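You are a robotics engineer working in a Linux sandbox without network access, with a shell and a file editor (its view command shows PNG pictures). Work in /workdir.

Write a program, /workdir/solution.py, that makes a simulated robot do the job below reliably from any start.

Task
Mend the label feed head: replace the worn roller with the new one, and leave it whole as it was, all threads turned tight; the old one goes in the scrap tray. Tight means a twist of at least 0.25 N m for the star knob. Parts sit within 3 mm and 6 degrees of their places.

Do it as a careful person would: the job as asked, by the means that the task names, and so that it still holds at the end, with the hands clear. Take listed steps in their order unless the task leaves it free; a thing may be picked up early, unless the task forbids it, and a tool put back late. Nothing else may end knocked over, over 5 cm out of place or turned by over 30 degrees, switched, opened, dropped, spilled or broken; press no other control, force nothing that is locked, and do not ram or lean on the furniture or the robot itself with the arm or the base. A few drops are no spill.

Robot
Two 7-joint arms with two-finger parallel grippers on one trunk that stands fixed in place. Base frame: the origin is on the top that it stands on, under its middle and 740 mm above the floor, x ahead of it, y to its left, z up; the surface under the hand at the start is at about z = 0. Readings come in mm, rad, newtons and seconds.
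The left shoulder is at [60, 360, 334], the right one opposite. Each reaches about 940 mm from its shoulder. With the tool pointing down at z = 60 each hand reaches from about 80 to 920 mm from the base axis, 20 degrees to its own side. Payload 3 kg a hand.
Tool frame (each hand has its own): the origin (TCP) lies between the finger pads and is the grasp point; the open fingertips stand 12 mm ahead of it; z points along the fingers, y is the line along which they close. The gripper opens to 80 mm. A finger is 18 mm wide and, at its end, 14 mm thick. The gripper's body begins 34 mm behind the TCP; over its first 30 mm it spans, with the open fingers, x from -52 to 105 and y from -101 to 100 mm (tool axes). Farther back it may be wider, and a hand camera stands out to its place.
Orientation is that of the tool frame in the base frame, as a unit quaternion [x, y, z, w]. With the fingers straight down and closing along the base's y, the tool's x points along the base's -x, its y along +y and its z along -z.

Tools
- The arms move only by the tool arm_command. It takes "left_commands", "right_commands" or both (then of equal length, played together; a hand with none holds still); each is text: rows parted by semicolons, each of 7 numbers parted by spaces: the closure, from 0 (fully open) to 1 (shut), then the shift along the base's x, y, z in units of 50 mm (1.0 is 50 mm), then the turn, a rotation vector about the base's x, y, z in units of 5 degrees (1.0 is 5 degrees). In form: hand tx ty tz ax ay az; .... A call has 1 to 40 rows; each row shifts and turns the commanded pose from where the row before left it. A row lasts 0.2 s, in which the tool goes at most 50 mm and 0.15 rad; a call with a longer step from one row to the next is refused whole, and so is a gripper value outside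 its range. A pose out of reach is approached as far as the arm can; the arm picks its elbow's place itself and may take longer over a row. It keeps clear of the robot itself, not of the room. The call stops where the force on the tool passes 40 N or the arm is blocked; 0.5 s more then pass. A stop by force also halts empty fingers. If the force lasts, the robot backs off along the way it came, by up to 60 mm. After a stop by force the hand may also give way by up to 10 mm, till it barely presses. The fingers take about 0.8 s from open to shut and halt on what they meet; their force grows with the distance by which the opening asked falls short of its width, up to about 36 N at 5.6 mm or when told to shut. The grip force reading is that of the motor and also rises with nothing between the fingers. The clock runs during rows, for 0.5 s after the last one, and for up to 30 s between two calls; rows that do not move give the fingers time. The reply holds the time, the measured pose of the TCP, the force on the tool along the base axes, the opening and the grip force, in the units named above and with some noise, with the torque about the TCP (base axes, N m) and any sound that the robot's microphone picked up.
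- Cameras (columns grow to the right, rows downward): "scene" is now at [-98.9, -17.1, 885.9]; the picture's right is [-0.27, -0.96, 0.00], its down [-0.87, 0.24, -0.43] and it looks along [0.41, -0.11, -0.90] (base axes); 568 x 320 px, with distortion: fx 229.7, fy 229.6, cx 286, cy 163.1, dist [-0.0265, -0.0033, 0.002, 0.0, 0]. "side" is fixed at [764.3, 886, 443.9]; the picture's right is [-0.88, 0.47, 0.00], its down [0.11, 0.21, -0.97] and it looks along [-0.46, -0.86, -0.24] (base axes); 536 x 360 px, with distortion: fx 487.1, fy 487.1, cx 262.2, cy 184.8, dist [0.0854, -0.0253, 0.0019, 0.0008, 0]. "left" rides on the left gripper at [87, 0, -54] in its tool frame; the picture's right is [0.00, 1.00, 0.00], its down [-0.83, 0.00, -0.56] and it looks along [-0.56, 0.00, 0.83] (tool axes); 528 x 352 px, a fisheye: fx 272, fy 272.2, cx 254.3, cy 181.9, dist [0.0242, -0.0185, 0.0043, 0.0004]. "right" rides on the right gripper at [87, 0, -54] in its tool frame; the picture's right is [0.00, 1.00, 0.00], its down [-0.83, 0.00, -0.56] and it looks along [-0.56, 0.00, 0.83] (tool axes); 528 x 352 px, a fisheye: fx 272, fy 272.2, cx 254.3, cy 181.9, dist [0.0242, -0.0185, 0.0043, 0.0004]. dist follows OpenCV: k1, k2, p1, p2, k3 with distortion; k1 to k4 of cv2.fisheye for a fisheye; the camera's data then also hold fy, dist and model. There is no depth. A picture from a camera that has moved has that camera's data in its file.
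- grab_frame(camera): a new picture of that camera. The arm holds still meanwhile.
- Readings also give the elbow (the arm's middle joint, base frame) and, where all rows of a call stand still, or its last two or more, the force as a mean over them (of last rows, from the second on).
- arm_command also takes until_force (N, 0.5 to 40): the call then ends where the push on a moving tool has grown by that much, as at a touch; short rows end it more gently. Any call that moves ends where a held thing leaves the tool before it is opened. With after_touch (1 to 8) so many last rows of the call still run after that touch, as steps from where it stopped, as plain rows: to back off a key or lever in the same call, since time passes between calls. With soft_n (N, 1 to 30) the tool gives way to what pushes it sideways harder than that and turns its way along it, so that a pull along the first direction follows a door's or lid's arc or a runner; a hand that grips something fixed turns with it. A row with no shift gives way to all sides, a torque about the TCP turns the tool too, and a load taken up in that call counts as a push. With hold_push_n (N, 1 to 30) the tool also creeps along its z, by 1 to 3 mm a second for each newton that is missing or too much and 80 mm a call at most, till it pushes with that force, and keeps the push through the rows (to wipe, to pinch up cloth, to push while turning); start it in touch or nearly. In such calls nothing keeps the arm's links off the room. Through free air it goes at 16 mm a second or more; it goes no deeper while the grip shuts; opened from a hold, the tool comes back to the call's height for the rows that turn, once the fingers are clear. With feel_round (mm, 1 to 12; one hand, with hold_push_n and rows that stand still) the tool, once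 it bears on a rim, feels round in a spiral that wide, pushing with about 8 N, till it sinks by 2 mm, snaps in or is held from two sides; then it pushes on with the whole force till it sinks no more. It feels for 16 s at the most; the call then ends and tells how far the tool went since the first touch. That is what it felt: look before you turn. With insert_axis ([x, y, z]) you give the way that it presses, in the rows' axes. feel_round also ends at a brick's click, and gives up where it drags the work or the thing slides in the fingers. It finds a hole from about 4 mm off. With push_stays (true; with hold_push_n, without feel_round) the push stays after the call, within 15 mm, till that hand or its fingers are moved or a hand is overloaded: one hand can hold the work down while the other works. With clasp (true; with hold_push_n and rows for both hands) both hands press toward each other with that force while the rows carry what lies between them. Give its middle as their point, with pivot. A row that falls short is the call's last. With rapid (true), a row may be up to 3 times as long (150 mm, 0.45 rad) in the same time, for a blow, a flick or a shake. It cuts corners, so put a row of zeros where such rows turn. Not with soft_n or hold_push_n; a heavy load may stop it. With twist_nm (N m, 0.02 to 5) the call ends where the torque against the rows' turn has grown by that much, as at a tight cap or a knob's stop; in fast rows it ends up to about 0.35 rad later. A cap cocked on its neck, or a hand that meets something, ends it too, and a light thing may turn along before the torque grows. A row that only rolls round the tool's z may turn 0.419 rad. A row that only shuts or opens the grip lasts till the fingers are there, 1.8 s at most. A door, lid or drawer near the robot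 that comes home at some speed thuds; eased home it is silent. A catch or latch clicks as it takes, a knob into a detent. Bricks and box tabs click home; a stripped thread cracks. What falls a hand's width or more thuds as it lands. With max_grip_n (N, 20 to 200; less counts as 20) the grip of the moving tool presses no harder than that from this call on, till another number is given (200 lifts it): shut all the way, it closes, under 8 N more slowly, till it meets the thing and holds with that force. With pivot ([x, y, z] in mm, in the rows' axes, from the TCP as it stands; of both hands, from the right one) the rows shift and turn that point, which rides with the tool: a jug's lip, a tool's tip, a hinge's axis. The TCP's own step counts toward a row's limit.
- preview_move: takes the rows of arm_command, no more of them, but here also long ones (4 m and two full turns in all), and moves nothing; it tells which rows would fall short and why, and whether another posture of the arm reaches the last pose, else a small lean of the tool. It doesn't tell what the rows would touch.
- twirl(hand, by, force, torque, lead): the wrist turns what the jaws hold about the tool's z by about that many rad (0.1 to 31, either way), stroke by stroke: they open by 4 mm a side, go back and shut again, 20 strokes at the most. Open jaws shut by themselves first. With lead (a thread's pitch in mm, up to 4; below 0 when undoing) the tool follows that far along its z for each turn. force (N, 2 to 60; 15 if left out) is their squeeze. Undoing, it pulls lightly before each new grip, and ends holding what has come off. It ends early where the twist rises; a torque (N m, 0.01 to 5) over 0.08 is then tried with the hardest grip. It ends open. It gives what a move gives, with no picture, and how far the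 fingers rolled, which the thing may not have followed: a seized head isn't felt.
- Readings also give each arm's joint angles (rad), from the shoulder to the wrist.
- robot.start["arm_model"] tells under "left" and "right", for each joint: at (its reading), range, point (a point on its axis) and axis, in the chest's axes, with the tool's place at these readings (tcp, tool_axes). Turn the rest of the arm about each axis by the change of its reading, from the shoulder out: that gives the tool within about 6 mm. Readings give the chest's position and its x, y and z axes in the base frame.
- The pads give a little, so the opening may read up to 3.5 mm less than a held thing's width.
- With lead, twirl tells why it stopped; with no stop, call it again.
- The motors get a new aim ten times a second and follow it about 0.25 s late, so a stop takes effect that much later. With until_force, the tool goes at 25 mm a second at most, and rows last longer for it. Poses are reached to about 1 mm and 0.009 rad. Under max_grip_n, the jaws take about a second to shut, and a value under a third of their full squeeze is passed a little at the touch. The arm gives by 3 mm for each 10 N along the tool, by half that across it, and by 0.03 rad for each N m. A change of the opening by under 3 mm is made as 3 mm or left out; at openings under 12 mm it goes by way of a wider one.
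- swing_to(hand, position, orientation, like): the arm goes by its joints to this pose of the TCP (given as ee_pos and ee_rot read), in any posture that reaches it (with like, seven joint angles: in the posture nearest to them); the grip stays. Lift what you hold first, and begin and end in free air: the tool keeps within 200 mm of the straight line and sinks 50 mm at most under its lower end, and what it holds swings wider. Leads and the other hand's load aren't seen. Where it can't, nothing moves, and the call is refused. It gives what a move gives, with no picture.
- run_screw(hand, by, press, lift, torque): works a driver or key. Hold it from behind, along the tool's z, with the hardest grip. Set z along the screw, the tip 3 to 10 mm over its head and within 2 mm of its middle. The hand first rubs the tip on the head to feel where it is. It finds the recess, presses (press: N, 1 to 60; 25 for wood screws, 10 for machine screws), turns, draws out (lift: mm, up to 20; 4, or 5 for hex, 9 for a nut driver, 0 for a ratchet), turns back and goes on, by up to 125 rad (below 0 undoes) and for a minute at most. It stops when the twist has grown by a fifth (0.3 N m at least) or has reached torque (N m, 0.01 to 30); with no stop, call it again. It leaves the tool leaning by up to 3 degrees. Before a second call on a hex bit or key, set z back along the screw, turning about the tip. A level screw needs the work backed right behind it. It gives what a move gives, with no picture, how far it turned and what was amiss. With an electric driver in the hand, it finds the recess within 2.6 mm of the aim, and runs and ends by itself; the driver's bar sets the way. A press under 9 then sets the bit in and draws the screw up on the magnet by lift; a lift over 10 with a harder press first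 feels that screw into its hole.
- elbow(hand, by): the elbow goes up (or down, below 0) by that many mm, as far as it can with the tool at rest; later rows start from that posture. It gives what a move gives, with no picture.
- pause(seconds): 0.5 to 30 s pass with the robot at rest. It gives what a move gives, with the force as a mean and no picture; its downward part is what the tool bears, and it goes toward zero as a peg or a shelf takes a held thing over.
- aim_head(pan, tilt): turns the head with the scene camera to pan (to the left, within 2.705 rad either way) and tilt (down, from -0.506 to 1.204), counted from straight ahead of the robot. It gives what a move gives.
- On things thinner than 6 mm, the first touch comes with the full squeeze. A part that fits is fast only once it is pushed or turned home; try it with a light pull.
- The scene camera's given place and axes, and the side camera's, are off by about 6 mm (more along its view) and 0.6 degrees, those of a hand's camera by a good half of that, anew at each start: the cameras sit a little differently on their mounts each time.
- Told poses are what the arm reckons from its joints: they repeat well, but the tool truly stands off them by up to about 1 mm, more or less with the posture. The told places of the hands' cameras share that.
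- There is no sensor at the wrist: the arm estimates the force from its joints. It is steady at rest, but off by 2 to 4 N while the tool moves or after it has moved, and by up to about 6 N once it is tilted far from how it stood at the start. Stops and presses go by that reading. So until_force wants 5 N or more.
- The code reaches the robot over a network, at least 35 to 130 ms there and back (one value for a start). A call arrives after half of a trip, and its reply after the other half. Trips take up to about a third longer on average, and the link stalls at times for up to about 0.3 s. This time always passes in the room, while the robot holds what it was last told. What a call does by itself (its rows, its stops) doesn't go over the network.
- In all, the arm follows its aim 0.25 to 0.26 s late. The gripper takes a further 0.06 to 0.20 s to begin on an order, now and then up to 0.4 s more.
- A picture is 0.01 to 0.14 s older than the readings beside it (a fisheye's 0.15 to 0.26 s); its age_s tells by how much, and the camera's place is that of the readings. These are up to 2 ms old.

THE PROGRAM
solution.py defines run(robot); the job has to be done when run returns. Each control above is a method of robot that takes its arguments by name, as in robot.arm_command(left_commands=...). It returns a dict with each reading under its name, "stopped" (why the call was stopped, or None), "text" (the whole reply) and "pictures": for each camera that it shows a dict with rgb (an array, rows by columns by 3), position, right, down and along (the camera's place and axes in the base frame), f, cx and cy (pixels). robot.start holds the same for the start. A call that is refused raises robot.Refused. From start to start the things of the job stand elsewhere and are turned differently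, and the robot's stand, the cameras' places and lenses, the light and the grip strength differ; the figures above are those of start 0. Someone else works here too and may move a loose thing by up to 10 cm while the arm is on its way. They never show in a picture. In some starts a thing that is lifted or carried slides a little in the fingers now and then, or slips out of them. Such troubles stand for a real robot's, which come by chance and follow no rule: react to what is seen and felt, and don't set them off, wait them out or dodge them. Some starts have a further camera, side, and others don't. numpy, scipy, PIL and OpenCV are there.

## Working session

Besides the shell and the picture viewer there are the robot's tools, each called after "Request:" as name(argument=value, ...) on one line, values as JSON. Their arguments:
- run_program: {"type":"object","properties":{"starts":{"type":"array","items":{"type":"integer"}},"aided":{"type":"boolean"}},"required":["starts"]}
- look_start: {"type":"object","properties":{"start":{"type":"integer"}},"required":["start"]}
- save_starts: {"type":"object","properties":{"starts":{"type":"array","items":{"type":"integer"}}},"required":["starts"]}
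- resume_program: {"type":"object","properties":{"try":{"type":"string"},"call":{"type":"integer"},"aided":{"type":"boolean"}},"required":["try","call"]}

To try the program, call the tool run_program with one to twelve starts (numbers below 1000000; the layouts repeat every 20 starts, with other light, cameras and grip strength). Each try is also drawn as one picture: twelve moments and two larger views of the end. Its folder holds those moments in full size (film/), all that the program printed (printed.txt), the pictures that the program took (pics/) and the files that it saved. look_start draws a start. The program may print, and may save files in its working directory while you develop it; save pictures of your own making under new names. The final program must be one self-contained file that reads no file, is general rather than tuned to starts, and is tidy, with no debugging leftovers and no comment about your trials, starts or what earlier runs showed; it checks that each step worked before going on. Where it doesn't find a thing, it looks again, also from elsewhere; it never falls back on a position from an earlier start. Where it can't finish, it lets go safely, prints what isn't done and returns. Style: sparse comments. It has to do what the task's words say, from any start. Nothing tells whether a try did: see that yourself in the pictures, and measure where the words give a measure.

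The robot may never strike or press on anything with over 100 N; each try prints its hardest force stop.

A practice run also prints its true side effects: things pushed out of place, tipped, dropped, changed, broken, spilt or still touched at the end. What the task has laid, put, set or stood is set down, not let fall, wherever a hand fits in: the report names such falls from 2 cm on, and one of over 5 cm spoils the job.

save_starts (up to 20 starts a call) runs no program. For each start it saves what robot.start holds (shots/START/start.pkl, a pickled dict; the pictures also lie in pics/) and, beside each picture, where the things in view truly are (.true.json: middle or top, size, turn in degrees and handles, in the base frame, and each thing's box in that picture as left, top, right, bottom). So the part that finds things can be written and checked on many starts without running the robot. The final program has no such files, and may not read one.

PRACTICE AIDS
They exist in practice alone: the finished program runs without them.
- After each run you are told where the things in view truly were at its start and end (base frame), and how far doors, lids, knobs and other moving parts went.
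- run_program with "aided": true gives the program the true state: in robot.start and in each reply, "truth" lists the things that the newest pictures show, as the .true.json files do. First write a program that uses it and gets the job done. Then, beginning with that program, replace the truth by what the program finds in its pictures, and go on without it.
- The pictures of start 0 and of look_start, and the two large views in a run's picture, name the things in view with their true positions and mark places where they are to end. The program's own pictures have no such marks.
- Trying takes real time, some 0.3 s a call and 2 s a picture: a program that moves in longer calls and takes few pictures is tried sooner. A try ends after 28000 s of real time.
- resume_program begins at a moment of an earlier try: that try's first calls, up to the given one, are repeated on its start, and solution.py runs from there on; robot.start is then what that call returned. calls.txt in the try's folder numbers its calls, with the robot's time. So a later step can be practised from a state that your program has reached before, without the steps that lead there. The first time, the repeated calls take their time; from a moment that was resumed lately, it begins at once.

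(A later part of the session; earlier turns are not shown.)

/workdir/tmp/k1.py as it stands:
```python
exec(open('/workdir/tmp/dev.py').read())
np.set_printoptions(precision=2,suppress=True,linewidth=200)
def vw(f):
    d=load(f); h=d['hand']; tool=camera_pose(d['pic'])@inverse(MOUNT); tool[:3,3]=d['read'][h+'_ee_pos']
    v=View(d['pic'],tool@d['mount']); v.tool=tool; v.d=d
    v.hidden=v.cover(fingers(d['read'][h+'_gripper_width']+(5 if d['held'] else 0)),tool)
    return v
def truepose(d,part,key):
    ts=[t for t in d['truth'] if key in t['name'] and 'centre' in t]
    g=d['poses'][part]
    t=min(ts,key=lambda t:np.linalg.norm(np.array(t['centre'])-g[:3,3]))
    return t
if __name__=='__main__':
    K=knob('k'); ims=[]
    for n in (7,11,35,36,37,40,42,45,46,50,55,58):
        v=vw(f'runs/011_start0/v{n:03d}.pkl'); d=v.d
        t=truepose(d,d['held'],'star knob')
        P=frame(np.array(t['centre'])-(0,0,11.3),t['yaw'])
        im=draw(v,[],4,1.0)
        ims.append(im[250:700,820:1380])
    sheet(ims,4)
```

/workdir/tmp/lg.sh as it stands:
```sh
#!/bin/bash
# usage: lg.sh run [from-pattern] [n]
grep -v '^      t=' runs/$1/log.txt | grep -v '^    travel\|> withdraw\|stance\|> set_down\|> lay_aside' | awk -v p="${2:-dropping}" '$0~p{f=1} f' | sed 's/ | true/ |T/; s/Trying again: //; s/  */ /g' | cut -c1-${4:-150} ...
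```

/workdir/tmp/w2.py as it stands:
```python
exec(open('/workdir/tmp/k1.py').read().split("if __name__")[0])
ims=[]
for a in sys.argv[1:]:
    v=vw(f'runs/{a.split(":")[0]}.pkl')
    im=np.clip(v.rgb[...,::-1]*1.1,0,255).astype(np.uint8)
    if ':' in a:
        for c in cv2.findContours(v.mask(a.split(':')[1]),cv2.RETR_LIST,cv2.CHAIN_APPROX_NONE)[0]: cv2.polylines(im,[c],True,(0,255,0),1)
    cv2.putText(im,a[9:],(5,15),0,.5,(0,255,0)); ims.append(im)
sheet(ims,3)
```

Request:
run_program(starts=[143,141,142,145,146,151,155,156,158,149,154,147], aided=true)

```text
start 143: the program ran to its end; ended at 562 s after 484 calls; force stops 0; side effects: none; picture: runs/022_start143/film.png
truly, at the start (base frame, mm): drive roller middle [255.0, -130.0, 63.0], turned -90.0 degrees; new roller middle [217.0, 48.0, 28.0], turned -165.0 degrees; blue bridge middle [255.0, -150.0, 102.0], turned -90.0 degrees; star knob middle [255.0, -72.0, 117.0], turned -90.0 degrees; star knob middle [255.0, -228.0, 117.0], turned -90.0 degrees; worn roller middle [255.0, -167.0, 57.0], turned -90.0 degrees; scrap tray top [300.0, -420.0, 4.0], turned -90.0 degrees; leaflet middle [582.0, -150.0, 133.0], turned -98.0 degrees; scrap tray middle [300.0, -420.0, 19.0], turned -90.0 degrees; parts rest middle [370.0, 120.0, 8.0], turned -90.0 degrees
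truly, at the end (base frame, mm): drive roller middle [255.0, -130.0, 63.0], turned -90.0 degrees; new roller middle [217.0, 48.0, 28.0], turned -165.0 degrees; brass collar middle [401.0, -260.0, 6.0], turned 31.0 degrees; blue bridge middle [480.0, 240.0, 4.0], turned -60.0 degrees; star knob middle [400.0, -160.0, 12.0], turned -150.0 degrees; star knob middle [399.0, -40.0, 12.0], turned -150.0 degrees; worn roller middle [301.0, 119.0, 28.0], turned -71.0 degrees; scrap tray top [300.0, -420.0, 4.0], turned -90.0 degrees
Stopped, as it went wrong too often. Not done: put the worn roller in the scrap tray; put on the new roller; p
robot time 561.8 real 1138 pictures 39

start 141: the program ran to its end; ended at 509 s after 302 calls; force stops 0; side effects: none; picture: runs/022_start141/film.png
truly, at the start (base frame, mm): drive roller middle [255.0, -180.0, 63.0], turned -90.0 degrees; new roller middle [218.0, -14.0, 28.0], turned 167.0 degrees; blue bridge middle [255.0, -200.0, 102.0], turned -90.0 degrees; star knob middle [255.0, -122.0, 117.0], turned -90.0 degrees; star knob middle [255.0, -278.0, 117.0], turned -90.0 degrees; worn roller middle [255.0, -217.0, 57.0], turned -90.0 degrees; scrap tray top [300.0, -470.0, 4.0], turned -90.0 degrees; leaflet middle [568.0, -270.0, 133.0], turned -101.0 degrees; scrap tray middle [300.0, -470.0, 19.0], turned -90.0 degrees; parts rest middle [370.0, 70.0, 8.0], turned -90.0 degrees
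truly, at the end (base frame, mm): drive roller middle [255.0, -180.0, 63.0], turned -90.0 degrees; new roller middle [218.0, -14.0, 28.0], turned 167.0 degrees; brass collar middle [280.0, 79.0, 6.0], turned -79.0 degrees; blue bridge middle [501.0, 139.0, 4.0], turned -90.0 degrees; star knob middle [401.0, -220.0, 12.0], turned -150.0 degrees; star knob middle [420.0, -100.0, 12.0], turned -90.0 degrees; worn roller middle [461.0, -39.0, 28.0], turned 20.0 degrees; scrap tray top [300.0, -470.0, 4.0], turned -90.0 degrees
Stopped, as it went wrong too often. Not done: put the worn roller in the scrap tray; put on the new roller; p
robot time 509.2 real 848 pictures 39

start 142: the program ran to its end; ended at 488 s after 297 calls; force stops 0; side effects: none; picture: runs/022_start142/film.png
truly, at the start (base frame, mm): drive roller middle [255.0, -180.0, 63.0], turned -90.0 degrees; new roller middle [83.0, -100.0, 28.0], turned 92.0 degrees; brass collar middle [255.0, -217.0, 91.0], turned -90.0 degrees; blue bridge middle [255.0, -200.0, 102.0], turned -90.0 degrees; star knob middle [255.0, -122.0, 117.0], turned -90.0 degrees; star knob middle [255.0, -278.0, 117.0], turned -90.0 degrees; worn roller middle [255.0, -217.0, 57.0], turned -90.0 degrees; scrap tray top [300.0, -470.0, 4.0], turned -90.0 degrees; leaflet middle [554.0, -216.0, 133.0], turned -82.0 degrees; parts rest middle [370.0, 70.0, 8.0], turned -90.0 degrees; scrap tray middle [300.0, -470.0, 19.0], turned -90.0 degrees
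truly, at the end (base frame, mm): drive roller middle [255.0, -180.0, 63.0], turned -90.0 degrees; new roller middle [83.0, -100.0, 28.0], turned 92.0 degrees; brass collar middle [379.0, -81.0, 6.0], turned 11.0 degrees; blue bridge middle [480.0, 219.0, 4.0], turned -30.0 degrees; star knob middle [239.0, 40.0, 12.0], turned 150.0 degrees; star knob middle [480.0, 99.0, 12.0], turned 150.0 degrees; worn roller middle [399.0, -241.0, 28.0], turned 60.0 degrees; scrap tray top [300.0, -470.0, 4.0], turned -90.0 degrees
Stopped, as it went wrong too often. Not done: put the worn roller in the scrap tray; put on the new roller; p
robot time 487.6 real 815 pictures 39

start 145: the program ran to its end; ended at 841 s after 434 calls; force stops 0; side effects: none; picture: runs/022_start145/film.png
truly, at the start (base frame, mm): drive roller middle [305.0, -180.0, 63.0], turned -90.0 degrees; new roller middle [177.0, 28.0, 28.0], turned -85.0 degrees; brass collar middle [305.0, -217.0, 91.0], turned -90.0 degrees; blue bridge middle [305.0, -200.0, 102.0], turned -90.0 degrees; star knob middle [305.0, -122.0, 117.0], turned -90.0 degrees; star knob middle [305.0, -278.0, 117.0], turned -90.0 degrees; worn roller middle [305.0, -217.0, 57.0], turned -90.0 degrees; scrap tray top [350.0, -470.0, 4.0], turned -90.0 degrees; scrap tray middle [350.0, -470.0, 19.0], turned -90.0 degrees; leaflet middle [641.0, -165.0, 133.0], turned -91.0 degrees; parts rest middle [420.0, 70.0, 8.0], turned -90.0 degrees
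truly, at the end (base frame, mm): drive roller middle [305.0, -180.0, 63.0], turned -90.0 degrees; new roller middle [305.0, -216.0, 57.0], turned -65.0 degrees; brass collar middle [305.0, -217.0, 91.0], turned -89.0 degrees; blue bridge middle [305.0, -200.0, 102.0], turned -90.0 degrees; star knob middle [305.0, -122.0, 117.0], turned 112.0 degrees; star knob middle [305.0, -278.0, 117.0], turned 111.0 degrees; worn roller middle [376.0, -445.0, 32.0], turned -99.0 degrees; scrap tray top [350.0, -470.0, 4.0], turned -90.0 degrees
The feed head is mended.
robot time 841.0 real 1200 pictures 48

start 146: the program ran to its end; ended at 841 s after 442 calls; force stops 0; side effects: none; picture: runs/022_start146/film.png
truly, at the start (base frame, mm): drive roller middle [305.0, -180.0, 63.0], turned -90.0 degrees; new roller middle [315.0, 17.0, 28.0], turned -69.0 degrees; brass collar middle [305.0, -217.0, 91.0], turned -90.0 degrees; blue bridge middle [305.0, -200.0, 102.0], turned -90.0 degrees; star knob middle [305.0, -122.0, 117.0], turned -90.0 degrees; star knob middle [305.0, -278.0, 117.0], turned -90.0 degrees; worn roller middle [305.0, -217.0, 57.0], turned -90.0 degrees; scrap tray top [350.0, -470.0, 4.0], turned -90.0 degrees; scrap tray middle [350.0, -470.0, 19.0], turned -90.0 degrees; leaflet middle [597.0, -274.0, 133.0], turned -76.0 degrees; parts rest middle [420.0, 70.0, 8.0], turned -90.0 degrees
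truly, at the end (base frame, mm): drive roller middle [305.0, -180.0, 63.0], turned -90.0 degrees; new roller middle [305.0, -216.0, 57.0], turned -79.0 degrees; brass collar middle [305.0, -216.0, 91.0], turned -88.0 degrees; blue bridge middle [305.0, -200.0, 102.0], turned -90.0 degrees; star knob middle [305.0, -122.0, 117.0], turned 54.0 degrees; star knob middle [305.0, -278.0, 117.0], turned 117.0 degrees; worn roller middle [375.0, -442.0, 32.0], turned 53.0 degrees; scrap tray top [350.0, -470.0, 4.0], turned -90.0 degrees
The feed head is mended.
robot time 840.8 real 1174 pictures 48

start 151: the program ran to its end; ended at 623 s after 464 calls; force stops 0; side effects: none; picture: runs/022_start151/film.png
truly, at the start (base frame, mm): drive roller middle [255.0, -180.0, 63.0], turned -90.0 degrees; new roller middle [104.0, -73.0, 28.0], turned 104.0 degrees; brass collar middle [255.0, -217.0, 91.0], turned -90.0 degrees; blue bridge middle [255.0, -200.0, 102.0], turned -90.0 degrees; star knob middle [255.0, -122.0, 117.0], turned -90.0 degrees; star knob middle [255.0, -278.0, 117.0], turned -90.0 degrees; worn roller middle [255.0, -217.0, 57.0], turned -90.0 degrees; scrap tray top [300.0, -470.0, 4.0], turned -90.0 degrees; leaflet middle [565.0, -212.0, 133.0], turned -97.0 degrees; scrap tray middle [300.0, -470.0, 19.0], turned -90.0 degrees; parts rest middle [370.0, 70.0, 8.0], turned -90.0 degrees
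truly, at the end (base frame, mm): drive roller middle [255.0, -180.0, 63.0], turned -90.0 degrees; new roller middle [104.0, -73.0, 28.0], turned 104.0 degrees; brass collar middle [294.0, 96.0, 6.0], turned 89.0 degrees; blue bridge middle [500.0, 182.0, 4.0], turned -60.0 degrees; star knob middle [400.0, -99.0, 12.0], turned -150.0 degrees; star knob middle [240.0, 21.0, 12.0], turned 150.0 degrees; worn roller middle [402.0, -200.0, 28.0], turned 10.0 degrees; scrap tray top [300.0, -470.0, 4.0], turned -90.0 degrees
Stopped, as it went wrong too often. Not done: put the worn roller in the scrap tray; put on the new roller; p
robot time 623.4 real 1129 pictures 48

start 155: the program ran to its end; ended at 980 s after 512 calls; force stops 0; side effects: none; picture: runs/022_start155/film.png
truly, at the start (base frame, mm): drive roller middle [305.0, -230.0, 63.0], turned -90.0 degrees; new roller middle [238.0, 76.0, 28.0], turned 16.0 degrees; brass collar middle [305.0, -267.0, 91.0], turned -90.0 degrees; blue bridge middle [305.0, -250.0, 102.0], turned -90.0 degrees; star knob middle [305.0, -172.0, 117.0], turned -90.0 degrees; star knob middle [305.0, -328.0, 117.0], turned -90.0 degrees; worn roller middle [305.0, -267.0, 57.0], turned -90.0 degrees; scrap tray top [350.0, -520.0, 4.0], turned -90.0 degrees; leaflet middle [670.0, -202.0, 133.0], turned -91.0 degrees; parts rest middle [420.0, 20.0, 8.0], turned -90.0 degrees; scrap tray middle [350.0, -520.0, 19.0], turned -90.0 degrees
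truly, at the end (base frame, mm): drive roller middle [305.0, -230.0, 63.0], turned -90.0 degrees; new roller middle [305.0, -267.0, 57.0], turned 6.0 degrees; brass collar middle [305.0, -267.0, 91.0], turned -88.0 degrees; blue bridge middle [305.0, -250.0, 102.0], turned -90.0 degrees; star knob middle [305.0, -172.0, 117.0], turned 118.0 degrees; star knob middle [305.0, -328.0, 117.0], turned 0.0 degrees; worn roller middle [369.0, -506.0, 32.0], turned -63.0 degrees; scrap tray top [350.0, -520.0, 4.0], turned -90.0 degrees
The feed head is mended.
robot time 979.5 real 1297 pictures 58

start 156: the program ran to its end; ended at 3674 s after 2097 calls; force stops 6, the hardest at 49 N; side effects: none; picture: runs/022_start156/film.png
truly, at the start (base frame, mm): drive roller middle [305.0, -130.0, 63.0], turned -90.0 degrees; new roller middle [173.0, 24.0, 28.0], turned -84.0 degrees; blue bridge middle [305.0, -150.0, 102.0], turned -90.0 degrees; star knob middle [305.0, -72.0, 117.0], turned -90.0 degrees; star knob middle [305.0, -228.0, 117.0], turned -90.0 degrees; worn roller middle [305.0, -167.0, 57.0], turned -90.0 degrees; scrap tray top [350.0, -420.0, 4.0], turned -90.0 degrees; leaflet middle [620.0, -81.0, 133.0], turned -80.0 degrees; scrap tray middle [350.0, -420.0, 19.0], turned -90.0 degrees; parts rest middle [420.0, 120.0, 8.0], turned -90.0 degrees
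truly, at the end (base frame, mm): drive roller middle [305.0, -130.0, 63.0], turned -90.0 degrees; new roller middle [173.0, 24.0, 28.0], turned -84.0 degrees; brass collar middle [440.0, -100.0, 6.0], turned 12.0 degrees; blue bridge middle [400.0, 300.0, 4.0], turned -150.0 degrees; star knob middle [297.0, 79.0, 12.0], turned -90.0 degrees; star knob middle [460.0, -200.0, 12.0], turned -90.0 degrees; worn roller middle [339.0, -378.0, 32.0], turned -93.0 degrees; scrap tray top [350.0, -420.0, 4.0], turned -90.0 degrees
Stopped, as it went wrong too often. Not done: put the worn roller in the scrap tray; put on the new roller; p
robot time 3673.8 real 4817 pictures 438

start 158: the program ran to its end; ended at 815 s after 430 calls; force stops 0; side effects: none; picture: runs/022_start158/film.png
truly, at the start (base frame, mm): drive roller middle [255.0, 120.0, 63.0], turned -90.0 degrees; new roller middle [56.0, 233.0, 28.0], turned -44.0 degrees; blue bridge middle [255.0, 100.0, 102.0], turned -90.0 degrees; star knob middle [255.0, 178.0, 117.0], turned -90.0 degrees; star knob middle [255.0, 22.0, 117.0], turned -90.0 degrees; worn roller middle [255.0, 83.0, 57.0], turned -90.0 degrees; scrap tray top [300.0, -170.0, 4.0], turned -90.0 degrees; leaflet middle [593.0, 89.0, 133.0], turned -89.0 degrees; parts rest middle [370.0, 370.0, 8.0], turned -90.0 degrees; scrap tray middle [300.0, -170.0, 19.0], turned -90.0 degrees
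truly, at the end (base frame, mm): drive roller middle [255.0, 120.0, 63.0], turned -90.0 degrees; new roller middle [255.0, 83.0, 57.0], turned 25.0 degrees; blue bridge middle [255.0, 100.0, 102.0], turned -90.0 degrees; star knob middle [255.0, 178.0, 117.0], turned 113.0 degrees; star knob middle [255.0, 22.0, 117.0], turned 115.0 degrees; worn roller middle [296.0, -167.0, 32.0], turned -135.0 degrees; scrap tray top [300.0, -170.0, 4.0], turned -90.0 degrees
The feed head is mended.
robot time 814.5 real 1196 pictures 46

start 149: the program ran to its end; ended at 772 s after 405 calls; force stops 1, the hardest at 40 N; side effects: none; picture: runs/022_start149/film.png
truly, at the start (base frame, mm): drive roller middle [255.0, 120.0, 63.0], turned -90.0 degrees; new roller middle [405.0, 200.0, 28.0], turned 91.0 degrees; brass collar middle [255.0, 83.0, 91.0], turned -90.0 degrees; blue bridge middle [255.0, 100.0, 102.0], turned -90.0 degrees; star knob middle [255.0, 178.0, 117.0], turned -90.0 degrees; star knob middle [255.0, 22.0, 117.0], turned -90.0 degrees; worn roller middle [255.0, 83.0, 57.0], turned -90.0 degrees; scrap tray top [300.0, -170.0, 4.0], turned -90.0 degrees; leaflet middle [561.0, 98.0, 133.0], turned -93.0 degrees; parts rest middle [370.0, 370.0, 8.0], turned -90.0 degrees; scrap tray middle [300.0, -170.0, 19.0], turned -90.0 degrees
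truly, at the end (base frame, mm): drive roller middle [255.0, 120.0, 63.0], turned -90.0 degrees; new roller middle [255.0, 84.0, 57.0], turned -139.0 degrees; brass collar middle [255.0, 84.0, 91.0], turned -93.0 degrees; blue bridge middle [255.0, 100.0, 102.0], turned -90.0 degrees; star knob middle [255.0, 178.0, 117.0], turned -64.0 degrees; star knob middle [255.0, 22.0, 117.0], turned 108.0 degrees; worn roller middle [290.0, -168.0, 32.0], turned -136.0 degrees; scrap tray top [300.0, -170.0, 4.0], turned -90.0 degrees
The feed head is mended.
robot time 772.4 real 1152 pictures 42

start 154: the program ran to its end; ended at 781 s after 391 calls; force stops 0; side effects: none; picture: runs/022_start154/film.png
truly, at the start (base frame, mm): drive roller middle [255.0, 120.0, 63.0], turned -90.0 degrees; new roller middle [164.0, 81.0, 28.0], turned 147.0 degrees; blue bridge middle [255.0, 100.0, 102.0], turned -90.0 degrees; star knob middle [255.0, 178.0, 117.0], turned -90.0 degrees; star knob middle [255.0, 22.0, 117.0], turned -90.0 degrees; worn roller middle [255.0, 83.0, 57.0], turned -90.0 degrees; scrap tray top [300.0, -170.0, 4.0], turned -90.0 degrees; parts rest middle [370.0, 370.0, 8.0], turned -90.0 degrees; leaflet middle [561.0, 127.0, 133.0], turned -81.0 degrees; scrap tray middle [300.0, -170.0, 19.0], turned -90.0 degrees
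truly, at the end (base frame, mm): drive roller middle [255.0, 120.0, 63.0], turned -90.0 degrees; new roller middle [255.0, 84.0, 57.0], turned -103.0 degrees; blue bridge middle [255.0, 100.0, 102.0], turned -90.0 degrees; star knob middle [255.0, 178.0, 117.0], turned 116.0 degrees; star knob middle [255.0, 22.0, 117.0], turned 117.0 degrees; worn roller middle [296.0, -156.0, 32.0], turned -135.0 degrees; scrap tray top [300.0, -170.0, 4.0], turned -90.0 degrees
The feed head is mended.
robot time 780.5 real 1174 pictures 41

start 147: the program ran to its end; ended at 1173 s after 770 calls; force stops 4, the hardest at 46 N; side effects: none; picture: runs/022_start147/film.png
truly, at the start (base frame, mm): drive roller middle [305.0, 70.0, 63.0], turned -90.0 degrees; new roller middle [213.0, 274.0, 28.0], turned 16.0 degrees; blue bridge middle [305.0, 50.0, 102.0], turned -90.0 degrees; star knob middle [305.0, 128.0, 117.0], turned -90.0 degrees; star knob middle [305.0, -28.0, 117.0], turned -90.0 degrees; worn roller middle [305.0, 33.0, 57.0], turned -90.0 degrees; scrap tray top [350.0, -220.0, 4.0], turned -90.0 degrees; leaflet middle [552.0, -77.0, 133.0], turned -92.0 degrees; parts rest middle [420.0, 320.0, 8.0], turned -90.0 degrees; scrap tray middle [350.0, -220.0, 19.0], turned -90.0 degrees
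truly, at the end (base frame, mm): drive roller middle [305.0, 70.0, 63.0], turned -90.0 degrees; new roller middle [305.0, 33.0, 57.0], turned -15.0 degrees; blue bridge middle [305.0, 50.0, 102.0], turned -90.0 degrees; star knob middle [305.0, 128.0, 117.0], turned -63.0 degrees; star knob middle [305.0, -28.0, 125.0], turned 109.0 degrees; worn roller middle [347.0, -239.0, 32.0], turned 162.0 degrees; scrap tray top [350.0, -220.0, 4.0], turned -90.0 degrees
Stopped, as it went wrong too often. Not done: tighten the second star knob; check the head.
robot time 1172.7 real 1727 pictures 109
```

```bash
cd /workdir && for s in 143 141 142 151; do echo "== $s"; tmp/lg.sh 022_start$s '> scrap' 12 210; done
```

```text
== 143
 > scrap t=316.4
 > pull_off worn roller t=316.4
 measure_hold v020 None hold [0.7 0. 0.6] y19.9 l0.4 at [ 254.3 -166.7 118.4] y-89.9 l0.1 |T [254.0, -166.0, 146.0] y-90.0 l0 err [ 0.4 -0.7 0.4] q [0.94]
 preview fails [ 255. -166. 180.] [ 338. -252. 180.] [ 305. -368. 180.] [ 305. -368. 128.] [ 305. -368. 53.] [-115. 0. -0.] (row 3: the arm would meet the other arm; short by 10.0 mm and 0.0 rad; OTHER)
 preview fails [ 255. -166. 180.] [ 338. -252. 180.] [ 305. -368. 128.] [ 305. -368. 53.] [-115. 0. -0.] (row 3: the arm would meet the other arm; short by 22.0 mm and 0.0 rad; OTHER)
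 preview fails [ 255. -166. 180.] [ 416. -233. 180.] [ 305. -368. 180.] [ 305. -368. 128.] [ 305. -368. 53.] [-115. 0. -0.] (row 5: the arm would meet the other arm; short by 11.0 mm and 0.0 rad; OTHER)
 preview fails [ 255. -166. 180.] [ 416. -233. 180.] [ 305. -368. 128.] [ 305. -368. 53.] [-115. 0. -0.] (row 5: the arm would meet the other arm; short by 11.0 mm and 0.0 rad; OTHER)
 preview fails [ 255. -166. 205.] [ 280. -267. 205.] [ 305. -368. 205.] [ 305. -368. 128.] [ 305. -368. 53.] [-115. 0. -0.] (row 4: the arm would meet the other arm; short by 77.0 mm and 0.0 rad; OTHER)
 preview fails [ 255. -166. 205.] [ 280. -267. 205.] [ 305. -368. 128.] [ 305. -368. 53.] [-115. 0. -0.] (row 3: the arm would meet the other arm; short by 20.0 mm and 0.0 rad; OTHER)
 preview fails [ 255. -166. 178.] [ 280. -267. 205.] [ 305. -368. 205.] [ 305. -368. 128.] [ 305. -368. 53.] [-115. 0. -0.] (row 4: the arm would meet the other arm; short by 77.0 mm and 0.0 rad; OTHER)
 preview fails [ 255. -166. 205.] [ 338. -252. 205.] [ 305. -368. 205.] [ 305. -368. 128.] [ 305. -368. 53.] [-115. 0. -0.] (row 4: the arm would meet the other arm; short by 77.0 mm and 0.0 rad; OTHER)
 preview fails [ 255. -166. 180.] [ 338. -252. 180.] [ 305. -368. 180.] [ 305. -368. 128.] [ 305. -368. 53.] [-125. 0. -0.] (row 3: the arm would meet the other arm; short by 10.0 mm and 0.017 rad; OTHER)
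== 141
 > scrap t=336.3
 > pull_off worn roller t=336.3
 measure_hold v020 None hold [-0.1 -0.1 0.9] y19.9 l0.7 at [ 254.2 -216.2 119.3] y-90.1 l0.3 |T [255.0, -216.0, 147.0] y-91.0 l0 err [-0.9 -0.4 0.3] q [0.88]
 preview fails [ 254. -217. 180.] [ 328. -297. 180.] [ 283. -396. 180.] [ 283. -396. 128.] [ 283. -396. 53.] [-122. -1. 0.] (row 3: the arm would meet the other arm; short by 36.0 mm and 0.035 rad; NCP; it does
 preview fails [ 254. -217. 180.] [ 328. -297. 180.] [ 283. -396. 180.] [ 283. -396. 128.] [ 283. -396. 53.] [-132. -0. 0.] (row 3: the arm would meet the other arm; short by 36.0 mm and 0.07 rad; NCP; it does 
 preview fails [ 254. -217. 180.] [ 328. -297. 180.] [ 283. -396. 180.] [ 283. -396. 128.] [ 283. -396. 53.] [-112. -1. 0.] (row 3: the arm would meet the other arm; short by 36.0 mm and 0.0 rad; NCP; it does w
 preview fails [ 254. -217. 180.] [ 328. -297. 180.] [ 283. -396. 180.] [ 283. -396. 128.] [ 283. -396. 53.] [-42. -0. -0.] (row 3: the arm would meet the other arm; short by 36.0 mm and 0.209 rad; NCP; it does
 preview fails [ 254. -217. 180.] [ 328. -297. 180.] [ 283. -396. 180.] [ 283. -396. 128.] [ 283. -396. 53.] [-32. -0. -1.] (row 3: the arm would meet the other arm; short by 44.0 mm and 0.279 rad; NCP; it does
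!! the left arm finds no clear way.
 > scrap t=356.1
 measure_hold v021 None hold [-0. -0.1 0.9] y19.9 l0.7 at [ 254.2 -216.2 119.3] y-90.1 l0.4 |T [255.0, -216.0, 147.0] y-91.0 l0 err [-0.9 -0.4 0.3] q [0.88]
 preview fails [ 254. -217. 180.] [ 328. -297. 180.] [ 283. -396. 180.] [ 283. -396. 128.] [ 283. -396. 53.] [-122. -1. 0.] (row 3: the arm would meet the other arm; short by 36.0 mm and 0.035 rad; NCP; it does
== 142
 > scrap t=332.9
 > pull_off worn roller t=332.9
 measure_hold v020 None hold [ 0.4 -0. 0.6] y19.7 l0.8 at [ 255.5 -216.2 119. ] y-90.1 l0.5 |T [255.0, -216.0, 147.0] y-90.0 l0 err [ 0.6 -0.5 -0. ] q [0.82]
 preview fails [ 256. -216. 180.] [ 332. -296. 180.] [ 291. -398. 180.] [ 291. -398. 128.] [ 291. -398. 53.] [-113. -1. 0.] (row 3: the arm would meet the other arm; short by 37.0 mm and 0.017 rad; NCP; it does
 preview fails [ 256. -216. 180.] [ 332. -296. 180.] [ 291. -398. 180.] [ 291. -398. 128.] [ 291. -398. 53.] [-123. -1. 0.] (row 3: the arm would meet the other arm; short by 37.0 mm and 0.035 rad; NCP; it does
 preview fails [ 256. -216. 180.] [ 332. -296. 180.] [ 291. -398. 180.] [ 291. -398. 128.] [ 291. -398. 53.] [-103. -1. -0.] (row 3: the arm would meet the other arm; short by 37.0 mm and 0.017 rad; NCP; it doe
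 preview fails [ 256. -216. 180.] [ 332. -296. 180.] [ 290. -398. 180.] [ 290. -398. 128.] [ 290. -398. 53.] [-43. -0. -1.] (row 3: the arm would meet the other arm; short by 37.0 mm and 0.192 rad; NCP; it does
 preview fails [ 256. -216. 180.] [ 332. -296. 180.] [ 290. -398. 180.] [ 290. -398. 128.] [ 290. -398. 53.] [-33. -0. -1.] (row 3: the arm would meet the other arm; short by 44.0 mm and 0.279 rad; NCP; it does
!! the left arm finds no clear way.
 > scrap t=352.0
 measure_hold v021 None hold [ 0.4 -0. 0.6] y19.7 l0.8 at [ 255.5 -216.2 119. ] y-90.1 l0.6 |T [255.0, -216.0, 146.0] y-90.0 l0 err [ 0.6 -0.5 1. ] q [0.84]
 preview fails [ 256. -216. 180.] [ 332. -296. 180.] [ 291. -398. 180.] [ 291. -398. 128.] [ 291. -398. 53.] [-113. -1. 0.] (row 3: the arm would meet the other arm; short by 37.0 mm and 0.017 rad; NCP; it does
== 151
 > scrap t=413.9
 > pull_off worn roller t=413.9
 measure_hold v029 None hold [-0.2 0.1 1.7] y19.9 l0.2 at [ 254.7 -217.3 119.1] y-90.3 l0.1 |T [255.0, -217.0, 146.0] y-90.0 l0 err [-0.3 -0.4 1.1] q [0.95]
 preview fails [ 255. -218. 180.] [ 331. -293. 180.] [ 290. -393. 180.] [ 290. -393. 127.] [ 290. -393. 52.] [-117. -0. -0.] (row 3: the arm would meet the other arm; short by 43.0 mm and 0.017 rad; NCP; it doe
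 preview fails [ 255. -218. 180.] [ 331. -293. 180.] [ 290. -393. 180.] [ 290. -393. 127.] [ 290. -393. 52.] [-127. -0. -0.] (row 3: the arm would meet the other arm; short by 43.0 mm and 0.07 rad; NCP; it does
 preview fails [ 255. -218. 180.] [ 331. -293. 180.] [ 290. -393. 180.] [ 290. -393. 127.] [ 290. -393. 52.] [-37. 0. -0.] (row 3: the arm would meet the other arm; short by 32.0 mm and 0.192 rad; NCP; it does 
 preview fails [ 255. -218. 180.] [ 331. -293. 180.] [ 290. -392. 180.] [ 290. -392. 127.] [ 290. -392. 52.] [-227. -0. 0.] (row 5: the arm would meet the other arm; short by 36.0 mm and 0.349 rad; OTHER)
 preview fails [ 255. -218. 180.] [ 331. -293. 180.] [ 290. -392. 127.] [ 290. -392. 52.] [-227. -0. 0.] (row 5: the arm would meet the other arm; short by 45.0 mm and 0.384 rad; OTHER)
 preview fails [ 255. -218. 205.] [ 272. -305. 205.] [ 290. -392. 205.] [ 290. -392. 127.] [ 290. -392. 52.] [-227. -0. 0.] (row 5: the arm would meet the other arm; short by 28.0 mm and 0.332 rad; OTHER)
 preview fails [ 255. -218. 205.] [ 272. -305. 205.] [ 290. -392. 127.] [ 290. -392. 52.] [-227. -0. 0.] (row 5: the arm would meet the other arm; short by 52.0 mm and 0.454 rad; OTHER)
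 preview fails [ 255. -218. 177.] [ 272. -305. 205.] [ 290. -392. 205.] [ 290. -392. 127.] [ 290. -392. 52.] [-227. -0. 0.] (row 5: the arm would meet the other arm; short by 28.0 mm and 0.332 rad; OTHER)
 preview fails [ 255. -218. 205.] [ 331. -293. 205.] [ 290. -392. 205.] [ 290. -392. 127.] [ 290. -392. 52.] [-227. -0. 0.] (row 5: the arm would meet the other arm; short by 27.0 mm and 0.244 rad; OTHER)
```

```bash
cd /workdir && for s in 156 147 149; do echo "== $s"; grep '^!!' runs/022_start$s/log.txt | cut -c1-130 | uniq -c | head -14; done
```

```text
== 156
      1 !! Trying again: the first star knob slipped out of the fingers.
      9 !! Trying again: the worn roller is not in sight.
      1 !! Stopped, as it went wrong too often. Not done: put the worn roller in the scrap tray; put on the new roller; put on the collar;
      1 !! robot time 3673.8 real 4817 pictures 438
== 147
      1 !! Trying again: the bridge slipped out of the fingers.
      1 !! Trying again: the right arm was held up: stopped in row 2 (right hand): the force on the tool passed its limit at 46 N (the rea
      2 !! Trying again: the right arm was held up: stopped in row 2 (right hand): the force on the tool passed its limit at 40 N (the rea
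      6 !! Trying again: the second star knob is not where it was.
      1 !! Stopped, as it went wrong too often. Not done: tighten the second star knob; check the head.
      1 !! robot time 1172.7 real 1727 pictures 109
== 149
      1 !! The feed head is mended.
      1 !! robot time 772.4 real 1152 pictures 42
```

```bash
cd /workdir && tmp/lg.sh 022_start156 '> scrap' 200 200 | grep -v 'preview fails' | head -22; grep 'passed its limit\|40 N' runs/022_start156/log.txt | sed 's/  */ /g' | cut -c1-200 | head -7
```

```text
 > scrap t=366.5
 > pull_off worn roller t=366.5
 measure_hold v026 None hold [-0.2 -0.2 0.4] y19.9 l0.2 at [ 305.2 -166.2 119.1] y-90.0 l0.3 |T [305.0, -166.0, 147.0] y-90.0 l0 err [ 0.1 -0.3 0.1] q [0.88]
 sight left scrap tray v027 True [ 349.5 -421.8 -0. ] y90.0 l0.0 |T [350.0, -420.0, 19.0] y-90.0 l0 err [-0.5 -1.8 -0. ] q [0.82, 0.03, 0.8]
 measure_hold v028 None hold [ 0. -0.2 0.2] y19.9 l0.2 at [ 338.1 -377.9 78.5] y-92.9 l0.2 |T [338.0, -378.0, 106.0] y-93.0 l1 err [0.1 0.2 0.5] q [0.88]
 sight left worn roller v029 False None q [0.52, 0.08, 0.07, 0.32]
 > search worn roller t=398.8
 locate worn roller v033 near [ 335.2 -379.3 16.2] -> None |T [339.0, -378.0, 32.0] y-93.0 l0 err [-3.8 -1.3 12.2] q (0.25, 0.25, 10)
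 locate worn roller v040 near [ 344.8 -375.8 1.6] -> None |T [339.0, -378.0, 32.0] y-93.0 l0 err [ 5.8 2.2 -2.4] q (0.12, 0.19, 10)
 locate worn roller v047 near [ 368.3 -367.4 38.4] -> None |T [339.0, -378.0, 32.0] y-93.0 l0 err [29.3 10.6 34.4] q (0.35, 0.5, 10)
 locate worn roller v054 near [ 345.5 -378. 7.3] -> None |T [339.0, -378.0, 32.0] y-93.0 l0 err [ 6.5 -0. 3.3] q (0.16, 0.25, 10)
 locate worn roller v067 near [ 352.3 -376.9 24.1] -> None |T [339.0, -378.0, 32.0] y-93.0 l0 err [13.3 1.1 20.1] q (0.26, 0.42, 10)
 locate worn roller v074 near [ 304.8 -275.4 -11.9] -> None |T [339.0, -378.0, 32.0] y-93.0 l0 err [-34.2 102.6 -15.9] q (0.22, 0.24, 10)
!! the worn roller is not in sight.
 > scrap t=768.9
 > search worn roller t=768.9
 locate worn roller v080 near [ 338. -376.1 19.9] -> None |T [339.0, -378.0, 32.0] y-93.0 l0 err [-1. 1.9 15.9] q (0.19, 0.3, 10)
 locate worn roller v087 near [ 345.1 -376. 3.8] -> None |T [339.0, -378.0, 32.0] y-93.0 l0 err [ 6.1 2. -0.2] q (0.11, 0.25, 10)
 locate worn roller v094 near [ 379.6 -351.6 125.7] -> None |T [339.0, -378.0, 32.0] y-93.0 l0 err [ 40.6 26.4 121.7] q (0.31, 0.31, 10)
 locate worn roller v101 near [ 344.6 -376.1 4. ] -> None |T [339.0, -378.0, 32.0] y-93.0 l0 err [5.6 1.9 0. ] q (0.12, 0.24, 10)
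 locate worn roller v115 near [ 370.9 -391.4 70.9] -> None |T [339.0, -378.0, 32.0] y-93.0 l0 err [ 31.9 -13.4 66.9] q (0.21, 0.36, 10)
 locate worn roller v122 near [ 346. -376.6 8.6] -> None |T [339.0, -378.0, 32.0] y-93.0 l0 err [7. 1.4 4.6] q (0.15, 0.27, 10)
 t=619.5 arm_c l n=30 p=[310.1, -34.0, 130.4] w=60.9 F=[-1.5, 1.0, 3.3] Mz=-0.11 ['stopped in row 30 : passed its limit at 40 N (the readings are from after the stop)']
 t=998.3 arm_c l n=18 p=[317.7, -25.4, 125.6] w=64.5 F=[-0.1, 1.1, -1.0] Mz=-0.03 ['stopped in row 4 : passed its limit at 49 N (the readings are from after the stop)']
 t=2135.1 arm_c l n=30 p=[312.2, -37.3, 130.1] w=61.5 F=[-0.8, 1.1, 2.6] Mz=-0.08 ['stopped in row 30 : passed its limit at 40 N (the readings are from after the stop)']
 t=2519.1 arm_c l n=30 p=[311.3, -33.9, 130.1] w=61.2 F=[-1.0, 1.9, 1.8] Mz=-0.09 ['stopped in row 30 : passed its limit at 40 N (the readings are from after the stop)']
 t=2849.8 arm_c l n=30 p=[309.4, -32.2, 130.3] w=61.2 F=[-1.6, 3.1, 3.3] Mz=-0.05 ['stopped in row 30 : passed its limit at 40 N (the readings are from after the stop)']
 t=3509.3 arm_c l n=30 p=[310.8, -29.6, 130.0] w=61.2 F=[0.5, 2.9, 4.3] Mz=-0.11 ['stopped in row 30 : passed its limit at 40 N (the readings are from after the stop)']
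```

```bash
cd /workdir && n=$(grep -n 'held up' runs/022_start147/log.txt | head -1 | cut -d: -f1); sed -n "$((n-14)),$((n+44))p" runs/022_start147/log.txt | grep -v travel | sed 's/  */ /g' | cut -c1-200; echo; grep -B4 -A2 'passed its limit' runs/022_start149/log.txt | sed 's/  */ /g' | cut -c1-200
```

```text
 t=737.4 arm_c r n=19 p=[305.4, -26.5, 151.1] w=31.2 F=[-0.9, 2.0, -0.4] Mz=0.17 
 measure_hold v049 None hold [-1.9 0.1 -1.4] y59.4 l2.4 at [305.2 -27.8 130.3] y149.7 l1.8 | true [305.0, -28.0, 141.0] y150.0 l3 err [ 0.2 -0.1 0.5] q (0.61, 0.7, 28)
 t=739.1 arm_c r n=3 p=[304.4, -25.4, 141.8] w=31.2 F=[0.3, 0.0, -0.4] Mz=0.09 
 t=740.3 arm_c r n=3 p=[305.1, -25.1, 141.7] w=31.2 F=[-0.4, 0.0, -0.5] Mz=0.17 
 t=741.4 arm_c r n=3 p=[305.3, -26.3, 141.6] w=31.2 F=[-0.3, 1.0, -0.2] Mz=0.16 
 t=742.5 arm_c r n=3 p=[305.3, -25.6, 141.5] w=31.2 F=[0.0, 0.2, 0.0] Mz=0.15 
 t=744.1 arm_c r n=10 {'until_force': 8} p=[304.5, -26.1, 135.5] w=31.4 F=[6.5, 3.4, -10.0] Mz=-0.04 ['stopped in row 5 : changed by as much as was asked']
 t=745.2 pause l n=1 {'seconds': 0.5} p=[60.1, 850.1, 419.7] w=80.0 F=[0.9, 0.3, 0.7] Mz=0.07 
 t=746.1 arm_c r n=3 {'until_force': 18} p=[304.6, -26.3, 136.0] w=31.4 F=[5.4, 4.3, -10.3] Mz=0.07 ['stopped in row 2 : changed by as much as was asked']
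 t=747.1 pause l n=1 {'seconds': 0.5} p=[60.1, 850.0, 419.7] w=80.0 F=[-1.2, 1.2, 0.7] Mz=-0.05 
 measure_hold v050 None hold [-0.2 0.2 -3.4] y59.7 l3.6 at [304.4 -26. 113.1] y150.7 l1.8 | true [305.0, -28.0, 125.0] y151.0 l0 err [-0.6 1.7 -0.6] q [0.72]
 t=748.1 arm_c r n=3 p=[304.8, -26.9, 137.9] w=31.2 F=[-3.4, -4.3, 10.4] Mz=0.19 ['stopped in row 2 : passed its limit at 46 N (the readings are from after the stop)']
 t=749.1 pause l n=1 {'seconds': 0.5} p=[60.1, 850.1, 419.7] w=80.0 F=[0.9, -0.9, 1.2] Mz=0.06 
!! Trying again: the right arm was held up: stopped in row 2 (right hand): the force on the tool passed its limit at 46 N (the readings are from after the stop); the commanded pose is now the measured
 > screw_on second star knob t=749.1
 > put_on second star knob t=749.1
 measure_hold v051 None hold [ 0.7 0.2 -4.8] y59.6 l3.9 at [304.6 -26. 113.3] y150.4 l1.6 | true [305.0, -28.0, 125.0] y151.0 l0 err [-0.4 1.7 -0.4] q [0.67]
 t=750.2 arm_c r n=6 p=[304.8, -27.1, 137.6] w=31.2 F=[0.5, -1.8, 6.9] Mz=0.1 ['stopped in row 2 : passed its limit at 40 N (the readings are from after the stop)']
 t=751.2 pause l n=1 {'seconds': 0.5} p=[60.2, 850.0, 419.7] w=80.0 F=[-0.7, 1.2, 0.8] Mz=0.0 
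!! Trying again: the right arm was held up: stopped in row 2 (right hand): the force on the tool passed its limit at 40 N (the readings are from after the stop); the commanded pose is now the measured
 > screw_on second star knob t=751.2
 > put_on second star knob t=751.2
 measure_hold v052 None hold [-0.1 0.2 -4. ] y59.8 l2.6 at [304.8 -27.4 114.1] y150.7 l0.4 | true [305.0, -28.0, 125.0] y151.0 l0 err [-0.3 0.6 0.4] q (0.65, 0.71, 28)
 t=752.9 arm_c r n=6 p=[304.8, -27.2, 137.7] w=31.0 F=[-0.1, -0.7, 6.6] Mz=0.1 ['stopped in row 2 : passed its limit at 40 N (the readings are from after the stop)']
 t=753.9 pause l n=1 {'seconds': 0.5} p=[60.1, 850.0, 419.7] w=80.0 F=[0.6, 1.0, 0.2] Mz=-0.13 
!! Trying again: the right arm was held up: stopped in row 2 (right hand): the force on the tool passed its limit at 40 N (the readings are from after the stop); the commanded pose is now the measured
 > withdraw t=753.9
 > lay_aside right second star knob t=753.9
 measure_hold v053 None hold [ 0.6 0.2 -4.6] y59.7 l3.9 at [304.8 -26.2 113.5] y150.5 l1.6 | true [305.0, -28.0, 125.0] y151.0 l0 err [-0.2 1.5 -0.2] q (0.66, 0.7, 28)
 stance right v053 [-0.1 0. 0. ] y0.0 l0.3
 t=757.6 arm_c r n=25 p=[304.8, -27.3, 137.9] w=31.0 F=[0.2, -2.0, 4.9] Mz=-0.02 ['stopped in row 2 : passed its limit at 43 N (the readings are from after the stop)']
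 t=758.7 pause l n=1 {'seconds': 0.5} p=[60.0, 850.1, 419.6] w=80.0 F=[-0.5, -0.5, 1.2] Mz=0.07 
 t=759.4 arm_c r n=40 {'until_force': 6} p=[304.8, -27.3, 137.8] w=31.0 F=[0.4, -2.2, 8.3] Mz=-0.01 ['stopped in row 1 : changed by as much as was asked']
 t=760.4 pause l n=1 {'seconds': 0.5} p=[60.2, 850.0, 419.7] w=80.0 F=[1.8, 0.5, 0.8] Mz=0.0 
 t=761.3 arm_c r n=2 p=[304.9, -27.2, 138.5] w=53.0 F=[-1.4, 2.1, -0.4] Mz=0.09 
 t=763.9 arm_c r n=3 {'until_force': 10} p=[304.6, -27.3, 179.0] w=53.0 F=[-1.6, 1.9, -0.2] Mz=-0.01 
 t=767.7 arm_c r n=15 p=[463.9, -213.2, 420.2] w=53.0 F=[-0.3, 2.4, -1.1] Mz=0.13 
 t=770.0 swing r n=1 p=[529.1, -500.1, 420.1] w=53.0 F=[-1.9, 1.9, 0.3] Mz=0.03 
 t=772.1 swing r n=1 p=[352.1, -751.9, 419.9] w=53.0 F=[0.5, 1.8, -0.7] Mz=0.07 
 t=774.5 swing r n=1 p=[61.1, -849.9, 419.9] w=53.0 F=[-1.7, 1.2, -0.3] Mz=-0.06 
 > screw_on second star knob t=774.5
 > put_on second star knob t=774.5
 > search second star knob t=774.5
 t=777.2 swing r n=1 p=[379.0, -648.6, 419.8] w=53.0 F=[0.2, 0.6, -0.3] Mz=0.02 
 t=779.3 swing r n=1 p=[487.5, -315.7, 419.8] w=53.0 F=[-1.0, 1.3, 0.7] Mz=0.12 
 t=781.5 swing r n=1 p=[313.4, -13.5, 419.9] w=53.0 F=[-1.2, 1.9, 0.7] Mz=0.09 
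 t=786.0 arm_c r n=19 p=[305.5, -27.6, 260.1] w=53.0 F=[-0.9, 0.4, -0.8] Mz=0.09 
 t=793.3 arm_c r n=32 p=[378.3, -16.7, 141.2] w=53.0 F=[-2.5, 1.6, 0.8] Mz=0.18 
 t=797.7 arm_c r n=18 p=[378.5, -18.2, 141.2] w=53.0 F=[-1.5, 1.8, -0.5] Mz=0.14 
 t=802.0 arm_c r n=18 p=[378.6, -18.0, 141.3] w=53.0 F=[-1.2, 1.1, 0.2] Mz=0.1 
 t=810.3 arm_c r n=36 p=[306.5, -29.7, 259.8] w=53.0 F=[-1.7, 3.3, -0.5] Mz=0.06 
 t=814.6 arm_c r n=18 p=[304.9, -29.6, 259.8] w=53.0 F=[-1.3, 2.3, -0.8] Mz=0.05 

 travel right v039 -> [254.9 21.3 150. ] yaw [89.5 -0.1 -0. ] twist -18
 measure_hold v040 None hold [1.1 0.1 0.5] y60.3 l0.2 at [254.7 21.1 131.6] y149.6 l0.3 | true [255.0, 20.0, 143.0] y150.0 l1 err [-0.4 1.2 -0.1] q [0.78]
 t=641.1 arm_c r n=4 p=[254.8, 21.6, 140.0] w=31.2 F=[2.2, -1.4, 2.9] Mz=0.02 
 t=642.2 arm_c r n=3 p=[255.0, 21.4, 139.8] w=31.2 F=[1.6, -2.3, 2.4] Mz=-0.03 
 t=643.8 arm_c r n=10 {'until_force': 8} p=[254.9, 21.9, 132.8] w=31.2 F=[1.4, -1.7, 2.2] Mz=-0.07 ['stopped in row 5 : passed its limit at 40 N (the readings are from after the stop)']
 t=644.9 pause l n=1 {'seconds': 0.5} p=[60.1, 850.1, 419.9] w=80.1 F=[0.0, 0.4, -0.9] Mz=0.04 
 t=646.0 arm_c r n=2 p=[255.0, 21.9, 132.8] w=49.3 F=[1.4, -1.8, 2.5] Mz=-0.08 
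```

```bash
cd /workdir && tmp/lg.sh 022_start147 '> search second' 9 200; grep -h -A1 "until_force': 8" runs/02[02]*/log.txt | grep -v '^--' | grep 'until_force' | awk '{print}' | sed 's/  */ /g' | grep -o 'p=\[[^]]*\] w=3[01]\.[0-9].*' | awk -F'[],[]' '$4>125 {printf "%s %s | ", $4, ($0~/limit/?"LIM":"")}'; python tmp/w2.py 022_start156/v029 022_start156/v031:dark 022_start156/v032:dark 022_start156/v033:dark
```

```text
 > search second star knob t=774.5
 locate second star knob v060 near [304.6 -24.8 153.1] -> [319.1 -25.6 136.5] y76.5 l82.5 |T [305.0, -28.0, 125.0] y151.0 l0 err [ 2.9 2.3 13. ] q (0.55, 0.58, 10)
 > pick right second star knob t=819.0
 sight right second star knob v061 False None q [0.19, 0.16, 0.17]
!! the second star knob is not where it was.
 > screw_on second star knob t=831.7
 > put_on second star knob t=831.7
 > search second star knob t=831.7
 locate second star knob v068 near [305.1 -26. 152.6] -> [319.1 -25.2 135.8] y71.3 l79.0 |T [305.0, -28.0, 125.0] y151.0 l0 err [ 3. 2.3 12.9] q (0.54, 0.71, 10)
 133.1  |  132.6  |  133.2  |  132.8  |  133.2  |  133.2  |  132.7  |  139.5  |  139.6  |  139.6  |  139.5  |  135.4  |  137.0  |  137.1  |  132.6  |  130.2  |  135.8  |  132.6  |  139.6  |  139.1  |  134.9  |  133.6  |  132.9  |  132.4  |  133.2  |  133.5  |  137.0  |  137.1  |  136.9  |  132.6  |  133.0  |  133.0  |  132.8  |  132.9  |  132.3  |  135.5  |  133.3  |  132.8 LIM |  132.3  |  132.7  |  132.6  |  132.7  |  132.0  |  133.0  | 
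```

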